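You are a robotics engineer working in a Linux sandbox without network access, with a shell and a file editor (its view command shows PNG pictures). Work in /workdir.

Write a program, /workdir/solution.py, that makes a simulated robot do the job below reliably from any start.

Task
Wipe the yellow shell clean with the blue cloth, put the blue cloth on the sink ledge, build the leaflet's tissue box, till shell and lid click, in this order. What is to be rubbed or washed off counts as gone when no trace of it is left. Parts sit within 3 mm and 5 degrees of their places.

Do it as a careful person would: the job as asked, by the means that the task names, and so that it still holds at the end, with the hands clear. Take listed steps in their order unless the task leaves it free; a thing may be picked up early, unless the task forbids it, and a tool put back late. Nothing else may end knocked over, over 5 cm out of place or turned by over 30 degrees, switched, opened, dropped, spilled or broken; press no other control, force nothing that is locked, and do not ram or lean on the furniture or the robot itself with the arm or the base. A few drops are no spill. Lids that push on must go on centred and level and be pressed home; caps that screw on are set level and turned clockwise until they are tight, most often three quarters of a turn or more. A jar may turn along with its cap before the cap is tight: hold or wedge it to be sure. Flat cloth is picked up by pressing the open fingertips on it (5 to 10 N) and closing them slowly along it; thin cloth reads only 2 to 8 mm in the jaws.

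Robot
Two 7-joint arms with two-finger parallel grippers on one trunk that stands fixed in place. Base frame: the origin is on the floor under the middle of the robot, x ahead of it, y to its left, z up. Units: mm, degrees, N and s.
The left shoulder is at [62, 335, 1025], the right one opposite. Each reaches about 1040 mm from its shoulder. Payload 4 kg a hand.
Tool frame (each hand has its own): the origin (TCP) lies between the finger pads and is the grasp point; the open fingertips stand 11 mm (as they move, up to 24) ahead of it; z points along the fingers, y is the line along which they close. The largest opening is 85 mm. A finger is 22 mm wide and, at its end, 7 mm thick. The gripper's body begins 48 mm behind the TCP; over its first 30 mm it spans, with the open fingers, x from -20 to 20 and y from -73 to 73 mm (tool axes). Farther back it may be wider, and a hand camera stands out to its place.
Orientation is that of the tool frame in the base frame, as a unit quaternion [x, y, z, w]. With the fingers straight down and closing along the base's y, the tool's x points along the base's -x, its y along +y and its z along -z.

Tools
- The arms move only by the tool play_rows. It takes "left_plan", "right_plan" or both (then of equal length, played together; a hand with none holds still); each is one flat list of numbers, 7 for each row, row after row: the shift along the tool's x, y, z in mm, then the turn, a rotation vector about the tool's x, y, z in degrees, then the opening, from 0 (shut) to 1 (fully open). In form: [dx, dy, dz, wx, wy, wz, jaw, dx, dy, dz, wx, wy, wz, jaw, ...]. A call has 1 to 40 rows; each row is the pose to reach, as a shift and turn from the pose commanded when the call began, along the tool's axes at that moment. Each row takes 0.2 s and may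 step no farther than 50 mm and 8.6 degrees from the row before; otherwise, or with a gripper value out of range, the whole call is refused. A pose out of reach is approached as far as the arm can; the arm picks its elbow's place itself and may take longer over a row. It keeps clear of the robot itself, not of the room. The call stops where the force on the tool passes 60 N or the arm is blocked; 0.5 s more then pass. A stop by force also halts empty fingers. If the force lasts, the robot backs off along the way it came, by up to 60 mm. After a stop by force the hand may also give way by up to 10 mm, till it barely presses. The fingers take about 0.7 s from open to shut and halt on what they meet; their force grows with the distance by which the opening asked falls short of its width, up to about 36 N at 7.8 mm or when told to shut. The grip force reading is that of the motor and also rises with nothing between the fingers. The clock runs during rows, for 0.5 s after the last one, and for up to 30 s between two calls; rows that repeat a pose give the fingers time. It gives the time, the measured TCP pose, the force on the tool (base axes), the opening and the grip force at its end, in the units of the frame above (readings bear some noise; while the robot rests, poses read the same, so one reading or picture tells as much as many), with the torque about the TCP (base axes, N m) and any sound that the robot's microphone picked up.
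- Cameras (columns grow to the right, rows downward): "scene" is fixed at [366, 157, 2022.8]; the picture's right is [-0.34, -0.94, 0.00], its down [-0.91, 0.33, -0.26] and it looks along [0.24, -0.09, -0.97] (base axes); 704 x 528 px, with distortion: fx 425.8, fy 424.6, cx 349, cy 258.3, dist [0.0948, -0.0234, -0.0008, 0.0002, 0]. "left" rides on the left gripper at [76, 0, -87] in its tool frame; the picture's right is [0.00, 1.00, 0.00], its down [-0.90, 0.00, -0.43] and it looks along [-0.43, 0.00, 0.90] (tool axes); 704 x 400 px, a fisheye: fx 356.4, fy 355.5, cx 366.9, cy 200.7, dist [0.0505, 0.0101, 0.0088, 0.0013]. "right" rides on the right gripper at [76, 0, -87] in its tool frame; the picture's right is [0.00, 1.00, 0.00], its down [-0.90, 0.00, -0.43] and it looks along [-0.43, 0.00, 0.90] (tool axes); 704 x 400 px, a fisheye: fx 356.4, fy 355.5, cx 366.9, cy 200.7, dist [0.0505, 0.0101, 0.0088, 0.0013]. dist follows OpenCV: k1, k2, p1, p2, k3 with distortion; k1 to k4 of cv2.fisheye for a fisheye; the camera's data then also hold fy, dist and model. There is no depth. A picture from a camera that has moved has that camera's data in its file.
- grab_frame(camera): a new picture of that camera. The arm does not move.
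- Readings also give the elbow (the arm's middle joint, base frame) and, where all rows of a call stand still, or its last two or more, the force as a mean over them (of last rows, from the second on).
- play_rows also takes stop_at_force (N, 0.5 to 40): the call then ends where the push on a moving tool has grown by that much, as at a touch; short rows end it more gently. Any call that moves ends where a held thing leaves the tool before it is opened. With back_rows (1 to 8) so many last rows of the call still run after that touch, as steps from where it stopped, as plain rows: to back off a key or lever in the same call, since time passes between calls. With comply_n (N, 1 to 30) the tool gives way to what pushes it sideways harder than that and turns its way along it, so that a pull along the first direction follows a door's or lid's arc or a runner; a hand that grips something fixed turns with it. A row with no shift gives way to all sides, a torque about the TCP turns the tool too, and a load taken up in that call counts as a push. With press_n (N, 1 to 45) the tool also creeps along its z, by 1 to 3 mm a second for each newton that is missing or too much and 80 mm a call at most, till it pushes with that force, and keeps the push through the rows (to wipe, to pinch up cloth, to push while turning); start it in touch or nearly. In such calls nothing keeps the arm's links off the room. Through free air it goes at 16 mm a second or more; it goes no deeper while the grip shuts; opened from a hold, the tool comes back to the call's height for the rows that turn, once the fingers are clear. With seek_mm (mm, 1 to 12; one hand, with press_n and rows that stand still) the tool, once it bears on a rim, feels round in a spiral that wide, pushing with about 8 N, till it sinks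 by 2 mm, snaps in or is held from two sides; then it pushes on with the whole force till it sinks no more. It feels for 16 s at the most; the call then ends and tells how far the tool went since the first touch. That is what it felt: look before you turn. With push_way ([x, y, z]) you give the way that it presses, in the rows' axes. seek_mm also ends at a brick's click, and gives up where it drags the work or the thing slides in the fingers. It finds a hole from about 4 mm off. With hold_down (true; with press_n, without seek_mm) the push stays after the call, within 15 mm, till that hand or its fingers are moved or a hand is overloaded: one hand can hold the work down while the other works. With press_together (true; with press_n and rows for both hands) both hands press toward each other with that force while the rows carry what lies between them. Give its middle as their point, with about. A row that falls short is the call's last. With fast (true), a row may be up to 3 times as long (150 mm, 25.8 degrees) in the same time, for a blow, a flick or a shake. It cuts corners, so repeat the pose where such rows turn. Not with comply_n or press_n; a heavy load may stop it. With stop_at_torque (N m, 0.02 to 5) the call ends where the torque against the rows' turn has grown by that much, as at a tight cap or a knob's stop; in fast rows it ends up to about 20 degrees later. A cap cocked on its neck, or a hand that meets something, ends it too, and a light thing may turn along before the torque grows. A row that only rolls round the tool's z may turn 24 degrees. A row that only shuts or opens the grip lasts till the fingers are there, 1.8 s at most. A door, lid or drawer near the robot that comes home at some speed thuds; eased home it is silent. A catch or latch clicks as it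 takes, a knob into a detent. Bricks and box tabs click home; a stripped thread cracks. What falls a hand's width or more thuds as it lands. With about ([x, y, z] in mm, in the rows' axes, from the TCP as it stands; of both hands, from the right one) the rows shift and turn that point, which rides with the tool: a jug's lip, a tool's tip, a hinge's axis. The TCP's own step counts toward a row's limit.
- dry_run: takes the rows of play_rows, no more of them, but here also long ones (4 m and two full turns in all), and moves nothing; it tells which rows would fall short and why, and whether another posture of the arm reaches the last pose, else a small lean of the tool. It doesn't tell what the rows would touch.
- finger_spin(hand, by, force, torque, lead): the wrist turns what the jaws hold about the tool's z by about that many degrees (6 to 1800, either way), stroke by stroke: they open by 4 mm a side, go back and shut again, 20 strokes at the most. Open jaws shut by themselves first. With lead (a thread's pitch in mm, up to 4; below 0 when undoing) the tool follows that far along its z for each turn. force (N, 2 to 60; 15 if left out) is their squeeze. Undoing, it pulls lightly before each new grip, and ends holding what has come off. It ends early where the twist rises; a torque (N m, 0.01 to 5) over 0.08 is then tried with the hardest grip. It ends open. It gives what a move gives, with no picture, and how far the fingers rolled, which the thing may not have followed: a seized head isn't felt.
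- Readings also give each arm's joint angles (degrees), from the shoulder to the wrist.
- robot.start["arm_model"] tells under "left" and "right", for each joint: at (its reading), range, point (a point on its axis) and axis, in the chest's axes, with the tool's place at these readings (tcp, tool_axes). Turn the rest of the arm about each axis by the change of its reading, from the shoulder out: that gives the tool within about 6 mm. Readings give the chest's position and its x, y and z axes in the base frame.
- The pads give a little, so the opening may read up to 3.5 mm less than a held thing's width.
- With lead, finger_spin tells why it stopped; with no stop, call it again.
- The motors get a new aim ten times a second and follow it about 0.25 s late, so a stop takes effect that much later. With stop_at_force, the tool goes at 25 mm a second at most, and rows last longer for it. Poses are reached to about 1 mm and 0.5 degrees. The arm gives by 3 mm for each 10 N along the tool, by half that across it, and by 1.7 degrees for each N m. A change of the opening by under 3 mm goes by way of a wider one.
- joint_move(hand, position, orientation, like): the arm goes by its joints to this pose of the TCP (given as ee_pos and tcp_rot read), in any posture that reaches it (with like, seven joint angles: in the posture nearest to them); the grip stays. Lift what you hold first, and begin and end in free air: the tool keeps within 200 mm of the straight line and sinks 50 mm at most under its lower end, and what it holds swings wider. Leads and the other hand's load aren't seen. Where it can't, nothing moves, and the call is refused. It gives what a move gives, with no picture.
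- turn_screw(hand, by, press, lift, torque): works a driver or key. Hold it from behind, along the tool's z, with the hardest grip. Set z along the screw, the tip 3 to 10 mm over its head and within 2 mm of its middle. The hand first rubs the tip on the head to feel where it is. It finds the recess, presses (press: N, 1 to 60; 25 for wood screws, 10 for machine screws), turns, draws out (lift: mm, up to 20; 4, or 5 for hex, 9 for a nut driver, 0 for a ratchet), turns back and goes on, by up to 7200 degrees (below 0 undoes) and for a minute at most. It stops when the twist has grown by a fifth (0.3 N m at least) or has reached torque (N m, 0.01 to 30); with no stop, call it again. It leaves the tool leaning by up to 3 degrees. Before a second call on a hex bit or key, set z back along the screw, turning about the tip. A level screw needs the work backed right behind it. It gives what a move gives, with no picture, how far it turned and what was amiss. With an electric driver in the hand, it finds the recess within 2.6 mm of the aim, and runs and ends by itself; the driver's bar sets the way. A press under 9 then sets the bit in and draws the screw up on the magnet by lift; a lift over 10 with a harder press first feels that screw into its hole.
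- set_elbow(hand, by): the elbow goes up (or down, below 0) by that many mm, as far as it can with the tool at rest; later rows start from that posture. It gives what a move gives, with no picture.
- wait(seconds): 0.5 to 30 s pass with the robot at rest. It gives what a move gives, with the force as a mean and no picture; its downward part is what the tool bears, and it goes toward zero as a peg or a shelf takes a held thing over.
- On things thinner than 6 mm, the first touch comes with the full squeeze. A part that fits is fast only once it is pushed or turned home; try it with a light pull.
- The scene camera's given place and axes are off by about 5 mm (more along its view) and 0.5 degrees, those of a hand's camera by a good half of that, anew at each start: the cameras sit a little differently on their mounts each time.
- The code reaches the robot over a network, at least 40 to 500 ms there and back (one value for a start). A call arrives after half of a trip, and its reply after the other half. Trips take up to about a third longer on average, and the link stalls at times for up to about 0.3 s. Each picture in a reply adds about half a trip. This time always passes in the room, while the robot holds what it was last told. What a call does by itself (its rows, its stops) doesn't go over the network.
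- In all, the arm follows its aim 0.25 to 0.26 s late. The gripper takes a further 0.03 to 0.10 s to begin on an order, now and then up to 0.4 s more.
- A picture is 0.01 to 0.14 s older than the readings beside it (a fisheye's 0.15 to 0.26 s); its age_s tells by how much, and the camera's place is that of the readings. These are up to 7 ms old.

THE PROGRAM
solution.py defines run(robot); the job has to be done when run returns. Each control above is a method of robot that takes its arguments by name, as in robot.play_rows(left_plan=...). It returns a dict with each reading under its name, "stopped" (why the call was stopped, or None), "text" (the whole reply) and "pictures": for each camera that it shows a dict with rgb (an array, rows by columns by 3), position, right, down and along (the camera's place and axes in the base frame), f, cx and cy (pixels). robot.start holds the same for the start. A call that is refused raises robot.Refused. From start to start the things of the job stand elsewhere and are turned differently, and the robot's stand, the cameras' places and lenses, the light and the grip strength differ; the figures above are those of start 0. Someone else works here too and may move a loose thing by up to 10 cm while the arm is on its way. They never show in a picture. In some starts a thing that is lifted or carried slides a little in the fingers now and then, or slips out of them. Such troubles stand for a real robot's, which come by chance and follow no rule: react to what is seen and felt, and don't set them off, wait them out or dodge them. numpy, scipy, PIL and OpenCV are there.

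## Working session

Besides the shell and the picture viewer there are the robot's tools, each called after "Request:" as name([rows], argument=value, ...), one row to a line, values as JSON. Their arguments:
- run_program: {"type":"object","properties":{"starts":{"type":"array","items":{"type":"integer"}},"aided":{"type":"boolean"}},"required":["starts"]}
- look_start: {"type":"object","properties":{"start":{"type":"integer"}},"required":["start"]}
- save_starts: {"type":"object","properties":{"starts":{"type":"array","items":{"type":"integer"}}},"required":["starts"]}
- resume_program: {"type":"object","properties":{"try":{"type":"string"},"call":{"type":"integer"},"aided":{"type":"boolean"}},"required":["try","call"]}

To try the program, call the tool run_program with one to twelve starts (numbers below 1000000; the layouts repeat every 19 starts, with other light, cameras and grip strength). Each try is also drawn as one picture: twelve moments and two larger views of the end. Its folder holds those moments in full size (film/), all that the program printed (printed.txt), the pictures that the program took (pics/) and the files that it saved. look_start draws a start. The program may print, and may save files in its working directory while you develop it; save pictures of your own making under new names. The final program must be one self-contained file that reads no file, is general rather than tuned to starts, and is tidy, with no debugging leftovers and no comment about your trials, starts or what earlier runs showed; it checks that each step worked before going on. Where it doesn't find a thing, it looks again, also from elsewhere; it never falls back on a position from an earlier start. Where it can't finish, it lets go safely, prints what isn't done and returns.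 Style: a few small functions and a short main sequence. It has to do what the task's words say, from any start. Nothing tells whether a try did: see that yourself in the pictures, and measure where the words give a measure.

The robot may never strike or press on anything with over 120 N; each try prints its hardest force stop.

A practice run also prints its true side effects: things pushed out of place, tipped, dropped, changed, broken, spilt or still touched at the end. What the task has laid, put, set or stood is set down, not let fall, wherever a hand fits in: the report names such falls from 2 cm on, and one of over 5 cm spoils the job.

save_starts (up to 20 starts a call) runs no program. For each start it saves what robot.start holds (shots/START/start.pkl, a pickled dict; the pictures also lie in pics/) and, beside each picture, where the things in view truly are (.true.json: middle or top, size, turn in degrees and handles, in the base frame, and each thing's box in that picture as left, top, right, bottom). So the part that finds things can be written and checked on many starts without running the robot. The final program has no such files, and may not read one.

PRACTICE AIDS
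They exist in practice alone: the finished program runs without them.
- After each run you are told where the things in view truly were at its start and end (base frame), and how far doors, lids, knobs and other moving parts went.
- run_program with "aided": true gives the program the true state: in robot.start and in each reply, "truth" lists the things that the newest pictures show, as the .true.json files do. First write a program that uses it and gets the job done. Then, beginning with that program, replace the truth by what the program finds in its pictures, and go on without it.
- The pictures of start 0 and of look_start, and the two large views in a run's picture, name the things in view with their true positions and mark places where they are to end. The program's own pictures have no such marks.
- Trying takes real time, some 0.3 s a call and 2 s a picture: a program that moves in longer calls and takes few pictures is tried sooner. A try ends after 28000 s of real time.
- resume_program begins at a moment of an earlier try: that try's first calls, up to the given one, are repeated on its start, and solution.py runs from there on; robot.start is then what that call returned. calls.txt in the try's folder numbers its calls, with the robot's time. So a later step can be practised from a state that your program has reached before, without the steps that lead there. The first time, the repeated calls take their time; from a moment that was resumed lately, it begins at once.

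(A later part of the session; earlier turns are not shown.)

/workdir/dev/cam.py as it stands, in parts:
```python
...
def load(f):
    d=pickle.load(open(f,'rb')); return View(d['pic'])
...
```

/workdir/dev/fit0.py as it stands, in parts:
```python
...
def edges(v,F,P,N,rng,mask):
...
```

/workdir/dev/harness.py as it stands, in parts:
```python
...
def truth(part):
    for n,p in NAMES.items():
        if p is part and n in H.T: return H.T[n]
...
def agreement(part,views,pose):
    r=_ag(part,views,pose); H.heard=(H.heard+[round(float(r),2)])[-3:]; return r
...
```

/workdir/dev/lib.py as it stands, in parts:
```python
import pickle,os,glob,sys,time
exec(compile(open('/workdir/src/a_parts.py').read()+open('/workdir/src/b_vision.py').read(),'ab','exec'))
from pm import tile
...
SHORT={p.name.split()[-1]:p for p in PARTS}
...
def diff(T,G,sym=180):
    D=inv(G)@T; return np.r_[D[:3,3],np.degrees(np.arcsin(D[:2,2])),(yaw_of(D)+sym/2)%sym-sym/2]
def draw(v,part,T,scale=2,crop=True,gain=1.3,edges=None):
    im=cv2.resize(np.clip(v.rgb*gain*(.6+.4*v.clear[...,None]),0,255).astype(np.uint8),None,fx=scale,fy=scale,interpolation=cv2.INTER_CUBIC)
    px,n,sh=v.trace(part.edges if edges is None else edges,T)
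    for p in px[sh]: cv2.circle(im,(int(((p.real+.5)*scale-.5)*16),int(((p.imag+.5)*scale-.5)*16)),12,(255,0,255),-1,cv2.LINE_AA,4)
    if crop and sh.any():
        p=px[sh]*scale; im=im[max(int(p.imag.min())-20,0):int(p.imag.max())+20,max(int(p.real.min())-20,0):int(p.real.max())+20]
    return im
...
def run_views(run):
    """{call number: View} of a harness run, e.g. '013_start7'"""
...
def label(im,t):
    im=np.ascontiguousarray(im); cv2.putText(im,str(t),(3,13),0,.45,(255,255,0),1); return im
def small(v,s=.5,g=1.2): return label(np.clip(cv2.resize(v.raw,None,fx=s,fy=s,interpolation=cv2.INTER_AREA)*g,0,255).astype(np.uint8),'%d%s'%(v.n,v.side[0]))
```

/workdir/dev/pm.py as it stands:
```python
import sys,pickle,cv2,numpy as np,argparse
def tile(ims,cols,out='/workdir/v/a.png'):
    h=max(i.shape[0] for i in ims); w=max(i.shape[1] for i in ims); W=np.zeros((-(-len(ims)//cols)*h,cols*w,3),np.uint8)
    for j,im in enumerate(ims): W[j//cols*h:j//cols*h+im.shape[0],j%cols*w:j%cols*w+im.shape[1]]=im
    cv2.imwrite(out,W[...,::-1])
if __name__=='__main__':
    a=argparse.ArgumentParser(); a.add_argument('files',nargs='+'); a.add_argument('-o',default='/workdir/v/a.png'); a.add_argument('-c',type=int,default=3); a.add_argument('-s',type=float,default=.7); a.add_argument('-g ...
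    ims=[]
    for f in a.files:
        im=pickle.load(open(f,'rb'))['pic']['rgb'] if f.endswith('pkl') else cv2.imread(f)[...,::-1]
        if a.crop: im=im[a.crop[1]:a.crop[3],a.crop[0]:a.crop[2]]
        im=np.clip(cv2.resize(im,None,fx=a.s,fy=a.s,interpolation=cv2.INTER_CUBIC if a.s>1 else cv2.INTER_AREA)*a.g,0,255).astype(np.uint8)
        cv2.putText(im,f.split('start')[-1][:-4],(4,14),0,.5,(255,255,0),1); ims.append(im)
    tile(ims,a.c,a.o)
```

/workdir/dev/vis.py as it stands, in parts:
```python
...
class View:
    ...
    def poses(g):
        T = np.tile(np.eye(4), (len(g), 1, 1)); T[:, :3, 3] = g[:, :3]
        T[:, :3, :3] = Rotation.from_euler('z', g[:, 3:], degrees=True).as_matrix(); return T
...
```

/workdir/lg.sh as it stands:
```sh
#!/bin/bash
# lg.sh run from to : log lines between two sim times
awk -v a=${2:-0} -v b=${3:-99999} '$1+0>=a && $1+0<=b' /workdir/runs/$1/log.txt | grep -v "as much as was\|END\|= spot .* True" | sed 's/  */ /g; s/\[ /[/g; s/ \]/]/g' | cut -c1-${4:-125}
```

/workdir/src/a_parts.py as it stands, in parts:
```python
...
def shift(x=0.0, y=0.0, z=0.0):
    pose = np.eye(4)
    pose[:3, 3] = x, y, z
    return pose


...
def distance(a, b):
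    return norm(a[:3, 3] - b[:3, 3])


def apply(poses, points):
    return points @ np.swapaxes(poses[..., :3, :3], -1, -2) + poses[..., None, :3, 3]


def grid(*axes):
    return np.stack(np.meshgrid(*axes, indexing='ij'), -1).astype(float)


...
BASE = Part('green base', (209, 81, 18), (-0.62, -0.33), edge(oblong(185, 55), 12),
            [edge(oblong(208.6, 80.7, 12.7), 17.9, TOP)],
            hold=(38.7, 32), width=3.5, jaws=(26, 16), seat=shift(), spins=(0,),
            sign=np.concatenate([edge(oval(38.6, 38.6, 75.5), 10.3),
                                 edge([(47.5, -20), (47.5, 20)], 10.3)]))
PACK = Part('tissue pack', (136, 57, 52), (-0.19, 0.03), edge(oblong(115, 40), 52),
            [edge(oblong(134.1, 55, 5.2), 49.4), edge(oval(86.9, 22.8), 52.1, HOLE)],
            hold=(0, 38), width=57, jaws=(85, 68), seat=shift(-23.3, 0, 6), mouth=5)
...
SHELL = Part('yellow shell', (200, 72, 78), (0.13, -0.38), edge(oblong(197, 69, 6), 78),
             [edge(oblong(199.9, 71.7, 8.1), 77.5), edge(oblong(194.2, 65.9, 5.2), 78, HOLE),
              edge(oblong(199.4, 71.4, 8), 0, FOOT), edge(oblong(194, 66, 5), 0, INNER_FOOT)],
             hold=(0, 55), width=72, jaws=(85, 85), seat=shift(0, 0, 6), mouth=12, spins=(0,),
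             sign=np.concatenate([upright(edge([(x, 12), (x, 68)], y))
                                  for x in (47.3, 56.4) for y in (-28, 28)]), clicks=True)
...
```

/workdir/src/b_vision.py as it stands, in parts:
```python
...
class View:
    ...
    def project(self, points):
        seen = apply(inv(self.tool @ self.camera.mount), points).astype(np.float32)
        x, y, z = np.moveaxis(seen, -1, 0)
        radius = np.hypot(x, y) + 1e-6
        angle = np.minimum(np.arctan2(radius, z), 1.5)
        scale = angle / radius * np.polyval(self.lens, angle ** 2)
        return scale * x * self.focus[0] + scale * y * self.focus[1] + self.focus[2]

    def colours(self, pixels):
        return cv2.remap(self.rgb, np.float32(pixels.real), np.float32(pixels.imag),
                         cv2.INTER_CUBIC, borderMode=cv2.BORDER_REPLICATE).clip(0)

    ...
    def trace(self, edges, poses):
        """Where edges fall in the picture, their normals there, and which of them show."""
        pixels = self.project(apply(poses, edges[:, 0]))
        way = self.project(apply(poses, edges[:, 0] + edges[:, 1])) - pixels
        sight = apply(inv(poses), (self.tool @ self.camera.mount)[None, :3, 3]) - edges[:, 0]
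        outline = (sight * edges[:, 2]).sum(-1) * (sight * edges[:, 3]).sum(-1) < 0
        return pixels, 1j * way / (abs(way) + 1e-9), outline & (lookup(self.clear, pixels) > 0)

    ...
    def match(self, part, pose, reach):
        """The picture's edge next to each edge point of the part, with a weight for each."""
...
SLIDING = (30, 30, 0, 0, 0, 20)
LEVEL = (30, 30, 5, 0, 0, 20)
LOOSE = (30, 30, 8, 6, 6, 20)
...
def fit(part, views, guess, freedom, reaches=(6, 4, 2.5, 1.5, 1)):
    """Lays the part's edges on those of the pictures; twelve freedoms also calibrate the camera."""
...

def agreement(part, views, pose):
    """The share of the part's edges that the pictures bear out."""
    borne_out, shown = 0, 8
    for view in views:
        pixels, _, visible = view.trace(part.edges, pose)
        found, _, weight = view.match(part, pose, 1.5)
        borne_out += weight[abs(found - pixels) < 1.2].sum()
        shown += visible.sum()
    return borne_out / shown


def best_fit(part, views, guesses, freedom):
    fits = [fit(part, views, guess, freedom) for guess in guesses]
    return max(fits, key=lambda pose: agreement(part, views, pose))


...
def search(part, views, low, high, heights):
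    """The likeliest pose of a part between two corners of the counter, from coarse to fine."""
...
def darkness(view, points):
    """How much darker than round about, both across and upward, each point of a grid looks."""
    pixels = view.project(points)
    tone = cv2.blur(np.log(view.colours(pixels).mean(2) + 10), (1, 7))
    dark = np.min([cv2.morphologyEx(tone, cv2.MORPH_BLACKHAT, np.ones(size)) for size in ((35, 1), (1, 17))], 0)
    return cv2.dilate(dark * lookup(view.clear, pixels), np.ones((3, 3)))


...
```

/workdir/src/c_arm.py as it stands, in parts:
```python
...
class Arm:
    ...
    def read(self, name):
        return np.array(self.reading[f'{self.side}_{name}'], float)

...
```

```bash
cd /workdir; sed -n '399,409p' runs/014_start12/calls.txt | cut -c1-100| tr '\n' ';'; echo; cd dev; python3 - <<'EOF'
from lib import *
V=run_views('014_start12'); 
for n in (391,406,409): v=V[n]; print(n,v.tool[:3,3],v.things['green box base']['centre'],v.things['toothpick pot']['centre'])
EOF
cd ..; ./lg.sh 014_start9 300 760 | grep -v "inspect\|let_go"; 
```

```text
399 686.1 s play_rows;400 687.8 s play_rows;401 688.8 s play_rows;402 690.2 s play_rows;403 691.5 s play_rows;404 692.9 s play_rows;405 694.3 s wait;406 694.4 s grab_frame;407 695.5 s play_rows;408 696.9 s wait;409 697.0 s grab_frame;
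391 [ 400.8   28.5 1062. ] [473.0, 9.0, 859.0] [401.0, 29.0, 1022.0]
406 [ 497.8   20.  1038.3] [455.0, 14.0, 859.0] [382.0, 34.0, 903.0]
409 [ 454.7   -3.5 1039.5] [455.0, 14.0, 859.0] [382.0, 34.0, 903.0]
 305.8 #154 = feel touch (391,-426,888|-41) short 36.1 F [0.1 -0.3 2.8]
 311.1 #156 = take_cloth w 11.0
 311.1 #156 lay_cloth
 319.8 #159 = feel touch (395,-466,896|0) short 14.2 F [-0.2 0. 2.]
 328.7 #165 = find_cloth (400,-456,858|2) true [402.0, -457.0, 868.0]
 328.7 #165 place_base
 328.7 #165 bring base (477,24,850|-165)
 341.9 #172 = locate base err [-0.1 0.3 0.6] yaw -0.4 tilt 0.0/0 ag [0.9, 0.86]
 351.3 #179 = grasp L w 4.0 lean 0
 355.2 #181 = in_hand err [-0.2 -0. 1.1] yaw 0.2 tilt 0.3/0 change [0. 0. 0.] ag 0.86
 359.5 #183 = feel touch (485,-16,882|15) short 13.2 F [-1. -0.8 0.4]
 374.7 #192 = locate base err [-0.1 -0.3 0.8] yaw 0.2 tilt 0.0/0 ag [0.9, 0.93]
 374.7 #192 fit_in pack
 390.9 #204 = locate pack err [0.1 0.2 0.6] yaw 0.1 tilt 0.0/0 ag [0.95, 0.94]
 405.4 #214 = grasp L w 56.6 lean 0
 409.8 #216 ~ heard: thud
 409.8 #216 ~stop stopped in row 12 (left hand): the held thing left the tool; the commanded pose is now the measured one
 409.8 #216 !! Setback insert it slipped out of the fingers
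 413.1 #219 find pack (481,106,1015|36)
 420.2 #225 fit_in pack
 437.3 #237 = locate pack err [0.2 -0.1 0.3] yaw 0.5 tilt 0.0/0 ag [0.95, 0.95]
 444.7 #242 = grasp L w 57.2 lean 0
 450.7 #246 = in_hand err [-0.4 -0.2 0.6] yaw -0.0 tilt 0.5/0 change [0.1 0.1 -0.2] ag 0.89
 466.6 #255 = feel touch (498,26,893|15) short 3.8 F [-0.2 -0.7 1.4]
 466.6 #255 = insert True true off seat [-0.2 1.1 0.] yaw 0 tilt 0
 476.2 #264 = seated True ag 0.9 true off seat [-0.2 1.1 0.] yaw 0 tilt 0
 476.2 #264 fit_in frame
 493.8 #276 = locate frame err [-0.2 -0.1 0.6] yaw 0.1 tilt 0.0/0 ag [0.91, 0.86]
 504.9 #284 = grasp L w 55.7 lean 0
 512.7 #288 = in_hand err [-0.5 0.4 2.7] yaw 0.1 tilt 0.1/0 change [0.2 0.1 -0.7] ag 0.85
 526.3 #297 = feel touch (498,27,927|16) short 6.8 F [0. 0.6 0.1]
 528.7 #300 = in_hand err [-0.6 0.5 1.4] yaw -0.4 tilt 0.8/1 change [0.2 -0.1 0.5] ag 0.83
 536.6 #306 = feel touch (496,27,928|15) short 6.9 F [-0.9 -0.1 -1.6]
 539.0 #309 = in_hand err [-0.9 -0.3 1.1] yaw 0.3 tilt 0.4/0 change [-0. -0. 0.2] ag 0.82
 544.5 #313 = feel touch (499,27,928|15) short 6.4 F [0. 0.5 0.7]
 547.0 #316 = in_hand err [-0.9 0.1 2.4] yaw -0.1 tilt 0.5/0 change [0.1 0. -0.5] ag 0.81
 558.0 #324 = feel touch (498,25,928|15) short 7.0 F [0.8 0.9 0.9]
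 560.5 #327 = in_hand err [-0.9 0. 2.2] yaw 0.2 tilt 0.4/1 change [0.1 -0. -0.2] ag 0.8
 571.1 #335 = feel touch (497,28,928|16) short 7.0 F [0.3 0.1 -0.9]
 573.5 #338 = in_hand err [-0.7 0.5 1.5] yaw 0.3 tilt 0.7/1 change [-0.2 -0. 0.7] ag 0.82
 581.5 #344 = feel touch (496,26,928|15) short 6.4 F [0.2 0.4 0.3]
 583.9 #347 = in_hand err [-0.9 0.1 2.5] yaw 0.1 tilt 0.1/0 change [0.1 0.1 -0.5] ag 0.81
 586.3 #349 = feel touch (500,29,928|15) short 6.8 F [-0.1 -0.4 -0.1]
 588.7 #352 = in_hand err [-0.6 0.6 1.4] yaw 0.3 tilt 0.0/0 change [-0.2 -0.1 0.4] ag 0.82
 599.6 #360 = feel touch (499,25,928|15) short 6.5 F [1.3 0.3 0.1]
 602.0 #363 = in_hand err [-0.9 0.3 1.3] yaw 0.2 tilt 0.3/0 change [0.1 0.1 0.2] ag 0.79
 612.8 #371 = feel touch (497,31,928|15) short 6.9 F [-0.1 1.2 0.4]
 615.2 #374 = in_hand err [-0.1 0.4 2.1] yaw 0.4 tilt 0.6/1 change [0.1 0. -0.6] ag 0.81
 615.2 #374 = insert False true off seat [0.4 -4.2 9.5] yaw 0 tilt 1
 621.6 #377 = in_hand err [-0.6 -0.1 1.6] yaw -0.0 tilt 0.5/0 change [0.5 0. -0.2] ag 0.79
 626.0 #379 = feel touch (410,490,890|90) short 12.9 F [-1.3 0.5 0.3]
 629.5 #382 !! Setback fit_in it would not go in
 629.5 #382 find frame (410,490,873|-90)
 638.0 #388 fit_in frame
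 659.6 #400 = locate frame err [-0.5 0.1 0.5] yaw 0.1 tilt 0.0/0 ag [0.93, 0.88]
 675.0 #411 = grasp L w 55.8 lean 0
 678.9 #413 ~ heard: thud
 678.9 #413 ~stop stopped in row 9 (left hand): the held thing left the tool; the commanded pose is now the measured one
 678.9 #413 !! Setback insert it slipped out of the fingers
 682.1 #416 find frame (430,380,994|72)
 689.5 #422 fit_in frame
 710.5 #434 = locate frame err [-0.1 -0.5 0.3] yaw 0.5 tilt 0.0/0 ag [0.91, 0.88]
 727.3 #446 = grasp L w 56.0 lean 0
 735.0 #450 = in_hand err [-0.4 0.9 1.7] yaw 0.4 tilt 0.9/1 change [-0.2 0.1 -1.2] ag 0.86
 741.4 #454 = feel touch (498,28,928|15) short 7.1 F [0.2 -0.2 -0.2]
 743.8 #457 = in_hand err [-0.1 0.5 2.] yaw 0.4 tilt 0.4/0 change [0.3 -0. 0.5] ag 0.83
 754.6 #465 = feel touch (497,26,928|15) short 6.7 F [0.3 0.1 -0.4]
 757.0 #468 = in_hand err [-0.7 -0.3 0.9] yaw 0.2 tilt 0.1/0 change [0. -0. -0.] ag 0.81
```

```bash
cd /workdir; ./lg.sh 014_start14 100 420 150 | head -50;  ./lg.sh 014_start16 100 400 | grep -v "let_go\|in_hand"; ./lg.sh 014_start0 100 400| grep -v "let_go\|in_hand"; grep -h marks runs/014_start{6,7,13}/log.txt
```

```text
 117.2 #61 = marks spin 0 n 234 (array([-33., 30.]), array([34., 56.]))
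 117.2 #61 present (0,0,0|0)
 117.2 #61 bring shell (512,-75,850|30)
 128.1 #67 = locate shell err [-0.3 0.1 0.6] yaw 0.4 tilt 0.0/0 ag [0.88, 0.86]
 144.2 #78 = grasp R w 71.9 lean 0
 150.6 #82 = in_hand err [-0.8 0.5 0.9] yaw 0.0 tilt 0.2/1 change [-0.9 -0.4 21.] ag 0.6
 154.6 #84 = feel touch (512,-73,929|30) short 14.4 F [0.6 0.8 -1.1]
 172.7 #94 = locate shell err [-0.2 0.4 0.2] yaw 0.2 tilt 0.0/0 ag [0.84, 0.93]
 184.8 #102 = grasp L w 2.8 lean 0
 194.6 #108 = feel touch (444,-548,879|0) short 24.6 F [0.2 -0.1 1.9]
 204.6 #110 = take_cloth w 9.7
 204.6 #110 rub (512,-73,850|30) arr234
 209.8 #111 !! Setback rub the arm did not get there
 209.8 #111 let_go
 227.2 #116 = feel touch (566,-272,890|98) short 14.1 F [0. -0.3 3.1]
 231.6 #119 find shell (494,-43,910|30)
 244.9 #126 present (0,0,0|0)
 244.9 #126 bring shell (512,-75,850|30)
 257.1 #132 = locate shell err [-0.3 0.7 0.8] yaw 0.2 tilt 0.0/0 ag [0.84, 0.88]
 280.1 #148 = grasp R w 71.9 lean 0
 284.7 #152 = in_hand err [0.6 -0.1 1.6] yaw -0.3 tilt 0.3/0 change [0.5 -0.3 -0.5] ag 0.93
 289.0 #154 = feel touch (511,-76,907|30) short 13.5 F [0.3 -0.2 0.9]
 306.4 #164 = locate shell err [-0.2 -0.6 0.3] yaw -0.3 tilt 0.0/0 ag [0.84, 0.94]
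 319.7 #173 = grasp L w 2.5 lean 0
 330.1 #179 = feel touch (531,-235,891|63) short 38.4 F [-0.8 0. 2.4]
 335.5 #181 = take_cloth w 15.8
 335.5 #181 rub (511,-77,850|30) arr234
 344.5 #184 = feel touch (552,-151,901|120) short 33.4 F [0.4 -2.8 -0.4]
 378.7 #192 lay_cloth
 390.1 #195 = feel touch (444,-610,898|-0) short 16.0 F [0.8 -0.6 2.]
 397.6 #201 = find_cloth (441,-589,858|-51) true [443.0, -598.0, 869.0]
 413.4 #213 = marks spin 0 n 0 
 108.8 #49 = calibrate err [-0.6 -0.1 0.] yaw 0.4 tilt 0.0/0 ag [0.82, 0.72, 0.85]
 143.5 #61 = marks spin 0 n 252 (array([-35., 30.]), array([36., 55.]))
 143.5 #61 present (0,0,0|0)
 143.5 #61 bring shell (521,-163,850|-15)
 157.0 #67 = locate shell err [-0.6 -0.5 0.8] yaw 0.5 tilt 0.0/0 ag [0.84, 0.9]
 174.7 #76 = grasp R w 72.0 lean 0
 189.3 #82 = feel touch (522,-162,914|-15) short 20.3 F [1. -1.1 0.2]
 211.4 #92 !! Setback locate it is not where it was
 211.4 #92 find shell (521,-163,850|-15)
 227.4 #99 present (0,0,0|0)
 227.4 #99 bring shell (521,-163,850|-15)
 241.3 #105 = locate shell err [0.4 0.3 0.4] yaw -0.5 tilt 0.0/0 ag [0.88, 0.85]
 271.6 #121 = grasp R w 71.9 lean 0
 283.6 #127 = feel touch (521,-161,905|-15) short 13.1 F [-0.5 0.4 2.4]
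 305.0 #137 = locate shell err [0.2 0.3 0.8] yaw -0.1 tilt 0.0/0 ag [0.82, 0.94]
 315.2 #142 = grasp L w 2.7 lean 0
 326.9 #148 = feel touch (444,-355,878|-3) short 26.1 F [0.2 -0.3 2.4]
 339.3 #150 = take_cloth w 9.6
 339.3 #150 rub (521,-162,851|-15) arr252
 350.9 #153 = feel touch (503,-233,900|75) short 21.7 F [-0.6 -3.3 0.3]
 388.4 #161 lay_cloth
 132.0 #61 = marks spin 0 n 218 (array([-37., 31.]), array([36., 54.]))
 132.0 #61 present (0,0,0|0)
 132.0 #61 bring shell (714,-203,850|-30)
 144.7 #67 = locate shell err [0.2 0.2 0.1] yaw 0.4 tilt 0.0/0 ag [0.84, 0.81]
 153.9 #72 = grasp R w 71.9 lean 0
 167.7 #78 = feel touch (713,-204,906|150) short 13.0 F [-0.4 0.3 -0.4]
 189.9 #88 !! Setback locate it is not where it was
 189.9 #88 find shell (714,-203,850|-30)
 205.3 #95 present (0,0,0|0)
 205.3 #95 bring shell (684,-263,850|-30)
 217.7 #101 = locate shell err [-0.4 0.1 0.3] yaw -0.4 tilt 0.0/0 ag [0.86, 0.87]
 241.7 #115 = grasp R w 72.2 lean 0
 252.3 #121 = feel touch (683,-263,905|-30) short 12.7 F [-1.1 -0.2 0.4]
 273.4 #131 = locate shell err [0.2 0.3 -0.] yaw 0.1 tilt 0.0/0 ag [0.79, 0.78]
 291.7 #141 = grasp L w 2.8 lean 35
 302.6 #147 = feel touch (544,-501,879|0) short 25.5 F [0.1 0.7 2.3]
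 309.8 #149 = take_cloth w 9.7
 309.8 #149 rub (683,-262,850|-30) arr218
 320.3 #152 = feel touch (646,-328,900|60) short 23.7 F [-0.5 -2.3 -0.8]
 357.5 #160 lay_cloth
 368.7 #163 = feel touch (541,-559,892|-0) short 9.8 F [-0.8 -0.2 2.9]
 377.6 #169 = find_cloth (542,-516,858|-34) true [541.0, -521.0, 868.0]
 394.5 #181 = marks spin 0 n 0 
 117.9 #61   = marks spin 0 n 193 (array([-37.,  32.]), array([37., 55.]))
 289.1 #146   = marks spin 0 n 0 
 119.5 #61   = marks spin 0 n 273 (array([-38.,  30.]), array([36., 55.]))
 281.9 #146   = marks spin 0 n 0 
 117.9 #62   = marks spin 0 n 297 (array([-35.,  29.]), array([36., 55.]))
 296.1 #155   = marks spin 0 n 0 
```

```bash
cd /workdir; ./lg.sh 014_start14 413 500 190 | head -14; ./lg.sh 014_start9 760 1130 | grep -v "inspect\|let_go\|in_hand" | head -40; cd dev; python3 - <<'EOF'
from lib import *
ims=[]
for run,ns in (('014_start12',(283,286)),('014_start16',(89,92)),('014_start0',(85,88))):
    V=run_views(run); N=list(V); k=N.index(ns[1])
    for n in N[k-1:k+1]:
        v=V[n]; ims.append(label(cv2.resize(draw(v,SHELL,v.truth[SHELL],1,False),None,fx=.6,fy=.6),n)); print(run,n,round(agreement(SHELL,[v],fit(SHELL,[v],v.truth[SHELL],SLIDING)),2),diff(v.poses[SHELL],v.truth[SHELL]).round(1),diff(fit(SHELL,[v],v.poses[SHELL],SLIDING,(10, 6, 4, 2.5, 1.5)),v.truth[SHELL]).round(1))
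tile(ims,2)
EOF
```

```text
 413.4 #213 = marks spin 0 n 0 
 426.4 #223 ~stop stopped in row 7 (right hand): the arm was blocked (hand on the other arm); the commanded pose is now the meas
 426.4 #223 !! Setback look the arm did not get there
 426.4 #223 let_go
 434.4 #230 ~stop stopped in row 8 (left hand): the arm was blocked (hand on the other arm); the commanded pose is now the measu
 434.4 #230 !! Setback look the arm did not get there
 434.4 #230 let_go
 442.2 #237 ~stop stopped in row 9 (left hand): the arm was blocked (hand on the other arm); the commanded pose is now the measu
 442.2 #237 !! Setback look the arm did not get there
 442.2 #237 let_go
 454.2 #247 ~stop stopped in row 6 (left hand): the arm was blocked (hand on the other arm); the commanded pose is now the measu
 454.2 #247 !! Setback look the arm did not get there
 454.2 #247 let_go
 466.5 #257 ~stop stopped in row 6 (right hand): the force on the tool passed its limit at 60 N (the readings are from after the
 760.2 #470 ~stop stopped in row 4 (left hand): the held thing left the tool; the commanded pose is now the measured one
 760.2 #470 !! Setback insert it slipped out of the fingers
 764.0 #473 find frame (499,29,935|15)
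 772.1 #479 fit_in frame
 791.0 #491 = locate frame err [0.1 -0.1 0.5] yaw 0.5 tilt 0.0/0 ag [0.74, 0.81]
 813.3 #507 = grasp L w 55.9 lean 0
 830.9 #520 = feel touch (498,28,928|15) short 4.3 F [-0.4 -0.8 0.1]
 830.9 #520 = insert True true off seat [0.2 -1.1 0.] yaw 0 tilt 0
 839.8 #529 = seated True ag 0.8 true off seat [0.2 -1.1 0.] yaw 0 tilt 0
 839.8 #529 fit_in shell
 856.5 #541 = locate shell err [-0. -0.1 0.4] yaw 0.1 tilt 0.0/0 ag [0.84, 0.8]
 877.1 #555 = grasp L w 72.1 lean 0
 891.1 #561 = feel touch (473,23,970|15) short 35.9 F [-0.5 0.3 0.]
 895.2 #565 = feel touch (473,21,970|15) short 35.6 F [-0.1 0. 0.7]
 899.2 #569 = feel touch (474,22,970|15) short 35.7 F [0.2 0.1 0.]
 903.2 #573 = feel touch (474,21,970|15) short 35.7 F [-1.1 -0.9 -0.1]
 907.3 #577 = feel touch (474,22,970|15) short 35.5 F [-0.4 -0.2 -0.5]
 911.6 #581 = feel touch (474,21,970|15) short 35.5 F [-0.5 0.2 0.5]
 915.6 #585 = feel touch (475,21,970|15) short 35.7 F [-0.3 -0.4 -0.6]
 919.6 #589 = feel touch (475,21,970|15) short 35.7 F [-0.5 0.8 0.9]
 923.7 #593 = feel touch (475,21,970|15) short 35.6 F [0.1 0.2 0.4]
 926.1 #596 = insert False true off seat [-1.9 0.5 59.] yaw 0 tilt 0
 939.0 #601 = feel touch (462,-209,912|-180) short 12.7 F [-0.7 0.3 -0.3]
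 942.2 #604 !! Setback fit_in it would not go in
 942.2 #604 find shell (461,-212,850|0)
 955.1 #611 fit_in shell
 977.3 #624 = locate shell err [-0.2 -0.4 0.1] yaw 0.2 tilt 0.0/0 ag [0.89, 0.83]
 990.7 #633 = grasp L w 72.1 lean 1
1005.0 #639 = feel touch (476,22,966|15) short 35.7 F [-0.1 0.2 0.7]
1009.0 #643 = feel touch (474,22,966|15) short 35.4 F [-0.2 -0.1 -0.3]
1013.0 #647 = feel touch (474,20,966|15) short 35.6 F [-0.1 0.7 -0.4]
1017.2 #651 = feel touch (475,20,966|15) short 35.4 F [-0.5 -1. 0.5]
1021.3 #655 = feel touch (474,20,966|15) short 35.8 F [0.4 0. 0.9]
1025.3 #659 = feel touch (474,20,966|15) short 35.8 F [-1.2 0.2 0.6]
1029.4 #663 = feel touch (474,21,966|15) short 35.8 F [0.3 -0.7 -0.9]
1033.4 #667 = feel touch (474,21,966|15) short 35.7 F [-0.7 -0.1 -0.6]
1037.5 #671 = feel touch (474,20,966|15) short 35.8 F [0. 0.7 -0.7]
1039.9 #674 = insert False true off seat [1.9 -0.5 60.] yaw 0 tilt 0
1052.6 #679 = feel touch (462,-209,908|180) short 12.5 F [0. -0.4 -0.7]
1056.0 #682 !! Setback fit_in it would not go in
014_start12 283 0.89 [-0.7 -1.2  0.2  0.   0.   0. ] [-0.6 -0.1  0.2  0.   0.   0. ]
014_start12 286 0.89 [-47.9  51.8   0.2   0.    0.    6. ] [-42.1  62.4   0.2   0.    0.    4.3]
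014_start16 89 0.83 [-0.5 -1.   0.   0.   0.   0. ] [-0.2  0.3  0.   0.   0.   0.2]
014_start16 92 0.93 [-64.1 -43.6   0.    0.    0.   -1. ] [-62.6 -44.1   0.    0.    0.   -0.6]
014_start0 85 0.85 [16.8 59.9  0.   0.   0.  -1. ] [11.2 63.2  0.   0.   0.   2.6]
014_start0 88 0.81 [16.8 59.9  0.   0.   0.  -1. ] [19.3 68.4  0.   0.   0.  -0.4]
```

View /workdir/v/a.png

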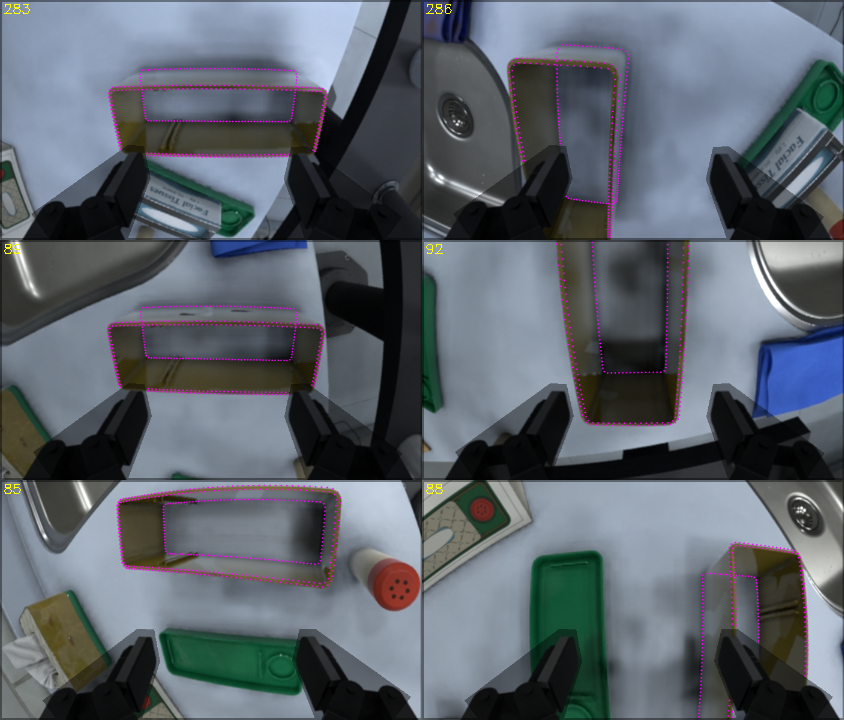

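```bash
cd /workdir/dev; python3 - <<'EOF'
from lib import *
V=run_views('014_start9'); N=[n for n in V if 505<n<615]; last=None
for n in N:
    v=V[n]; s=[(v.things[k]['centre'],v.things[k]['yaw']) for k in ('green box base','slim tissue pack','steel press frame')]
    if s!=last: print(n,v.tool[:3,3].round(),s)
    last=s
tile([small(V[n],.6) for n in (529,535,559,564,599,617) if n in V],3); print(N)
EOF
```

```text
511 [497.  29. 993.] [([475.0, 21.0, 859.0], -165.0), ([500.0, 20.0, 882.0], 15.0), ([497.0, 29.0, 981.0], -165.0)]
526 [490.  42. 972.] [([475.0, 21.0, 859.0], -165.0), ([500.0, 20.0, 882.0], 15.0), ([497.0, 28.0, 916.0], -165.0)]
584 [474.  21. 977.] [([475.0, 21.0, 859.0], -165.0), ([500.0, 20.0, 882.0], 15.0), ([497.0, 29.0, 916.0], -165.0)]
588 [475.  22. 977.] [([475.0, 21.0, 859.0], -165.0), ([500.0, 21.0, 882.0], 15.0), ([497.0, 30.0, 916.0], -165.0)]
[511, 526, 529, 532, 535, 538, 541, 559, 564, 568, 572, 576, 580, 584, 588, 592, 596, 599, 608, 611]
```

View /workdir/v/a.png

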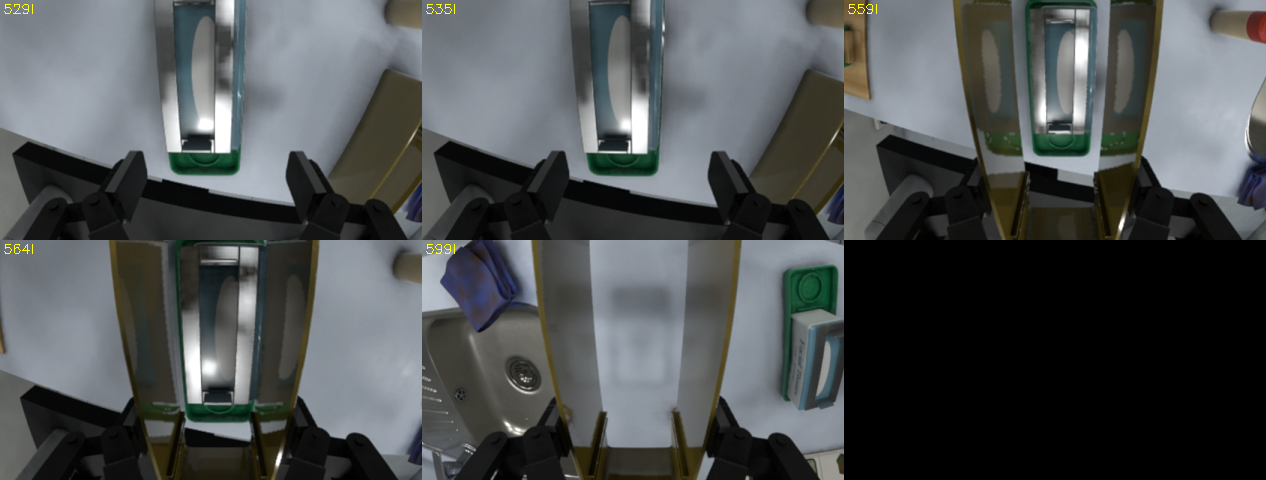

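```bash
cd /workdir/dev; python3 - <<'EOF'
from lib import *
M=pickle.load(open('../runs/014_start9/views.pkl','rb')); last=None
for m in M:
    if 255<m['n']<515:
        t=m['truth']; s=[(t[k]['centre'],t[k]['yaw']) for k in ('slim tissue pack',)]
        if s!=last: print(m['n'],m['tool'][:3,3].round(),s,t['steel press frame']['centre'],t['steel press frame']['tilt'])
        last=s
for m in M:
    if m['n'] in (219,222,225,416,419,422,476): t=m['truth']; print(m['n'],[(t[k]['centre'],t[k]['yaw'],t[k]['tilt']) for k in ('slim tissue pack','steel press frame')])
ims=[]
for run in ('014_start12','014_start0','014_start13'):
    V=run_views(run); L=open('../runs/'+run+'/log.txt').read().splitlines(); n=int([l for l in L if '= marks' in l][1].split('#')[1].split()[0])
    vs=[V[k] for k in V if n-10<=k<=n-5]; T=vs[0].truth[SHELL]; face=fit(SHELL,vs,T,SLIDING); pts=apply(face,grid(np.arange(-88, 89,.5), [-36], np.arange(7, 73,.5))[:, 0])
    ims+=[np.rot90(np.clip(v.colours(v.project(pts))*1.8,0,255).astype(np.uint8)).copy() for v in vs]
    pts=apply(face,grid(np.arange(-88, 89), [-36], np.arange(7, 73))[:, 0]); m=np.min([darkness(v,pts) for v in vs],0); print(run,m.max(),m[50:75,20:32].max(),m[105:130,38:50].max())
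tile(ims,2)
EOF
```

```text
261 [487.  44. 972.] [([498.0, 26.0, 882.0], 15.0)] [410.0, 490.0, 880.0] 0
300 [499.  27. 935.] [([499.0, 26.0, 882.0], 15.0)] [498.0, 27.0, 926.0] 1
327 [496.  25. 933.] [([498.0, 26.0, 882.0], 15.0)] [496.0, 25.0, 924.0] 1
363 [499.  24. 937.] [([499.0, 26.0, 882.0], 15.0)] [498.0, 24.0, 928.0] 0
374 [496.  31. 935.] [([498.0, 26.0, 882.0], 15.0)] [496.0, 31.0, 926.0] 1
476 [ 452.  -28. 1077.] [([500.0, 20.0, 882.0], 15.0)] [506.0, 6.0, 916.0] 0
222 [([443.0, 242.0, 876.0], 58.0, 0), ([410.0, 490.0, 880.0], -90.0, 0)]
225 [([443.0, 242.0, 876.0], 58.0, 0), ([410.0, 490.0, 880.0], -90.0, 0)]
419 [([498.0, 26.0, 882.0], 15.0, 0), ([409.0, 494.0, 880.0], -90.0, 0)]
422 [([498.0, 26.0, 882.0], 15.0, 0), ([409.0, 494.0, 880.0], -90.0, 0)]
476 [([500.0, 20.0, 882.0], 15.0, 0), ([506.0, 6.0, 916.0], -164.0, 0)]
014_start12 0.09708023 0.0038318634 0.0
014_start0 0.048313618 0.0 0.0
014_start13 0.0189147 0.00082588196 0.0
```

View /workdir/v/a.png

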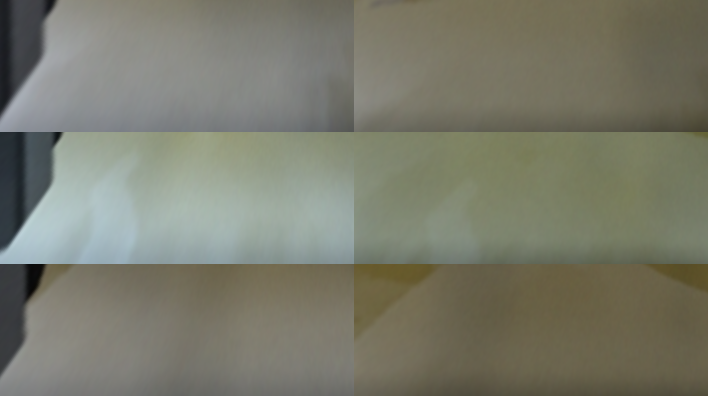

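```bash
cd /workdir; python3 - <<'EOF'
s=open('src/b_vision.py').read()
a=s.index("def agreement"); b=s.index("def best_fit")
s=s[:a]+'''def agreement(part, views, pose):
    """The share of the part's edges that the pictures bear out; its ends count as much as its sides."""
    kinds = np.array([abs(part.edges[:, 1, 0]) > 0.7, abs(part.edges[:, 1, 0]) <= 0.7], float)
    borne_out, shown = 1, 4
    for view in views:
        pixels, _, visible = view.trace(part.edges, pose)
        found, _, weight = view.match(part, pose, 1.5)
        borne_out += kinds @ (weight * (abs(found - pixels) < 1.2))
        shown += kinds @ visible
    return np.sqrt(np.prod(borne_out / shown))


'''+s[b:]
open('src/b_vision.py','w').write(s)
EOF
cd dev; cat > u5.py <<'EOF'
from lib import *
import re,collections
R=collections.defaultdict(list)
for run in sys.argv[1:]:
    V=run_views(run); N=list(V)
    for l in open('../runs/'+run+'/log.txt'):
        m=re.search(r'#(\d+) += (locate|inspect) (\w+)',l)
        if not m: continue
        n=int(m.group(1)); k=N.index(n); vs=[V[N[k-1]],V[n]]
        if m.group(2)=='locate': p=SHORT[m.group(3)]
        else: p=SHELL if distance(vs[1].truth[SHELL],vs[1].truth[BASE])<10 else BASE
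        T=fit(p,vs,vs[1].truth[p],LEVEL if p is not PACK else LOOSE)
        row=[agreement(p,vs,T),min(agreement(p,[v],T) for v in vs)]
        for d in (12,25):
            F=fit(p,vs,T@shift(d),SLIDING); row.append(agreement(p,vs,F) if distance(F,T)>3 else 0)
        R[m.group(2),p.name].append(row)
for k,r in R.items(): r=np.array(r); print(k,len(r),'true min %.2f single min %.2f'%(r[:,0].min(),r[:,1].min()),'wrong max',r[:,2:].max(0).round(2),'unconverged',(r[:,2:]>0).mean(0).round(2))
EOF
python3 u5.py 014_start12 014_start9 014_start0 014_start16 014_start6
```

```text
('locate', 'yellow shell') 19 true min 0.78 single min 0.73 wrong max [0.31 0.34] unconverged [0.84 1.  ]
('locate', 'green base') 4 true min 0.93 single min 0.84 wrong max [0.6 0.4] unconverged [1. 1.]
('inspect', 'green base') 20 true min 0.65 single min 0.57 wrong max [0.55 0.5 ] unconverged [1. 1.]
('locate', 'tissue pack') 3 true min 0.96 single min 0.93 wrong max [0.33 0.41] unconverged [1. 1.]
('locate', 'steel frame') 5 true min 0.74 single min 0.66 wrong max [0.48 0.47] unconverged [1. 1.]
('inspect', 'yellow shell') 8 true min 0.71 single min 0.69 wrong max [0.54 0.38] unconverged [1. 1.]
('locate', 'green divider') 1 true min 0.93 single min 0.87 wrong max [0.53 0.38] unconverged [1. 1.]
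('locate', 'toothpick pot') 6 true min 0.77 single min 0.72 wrong max [0.42 0.46] unconverged [1. 1.]
```

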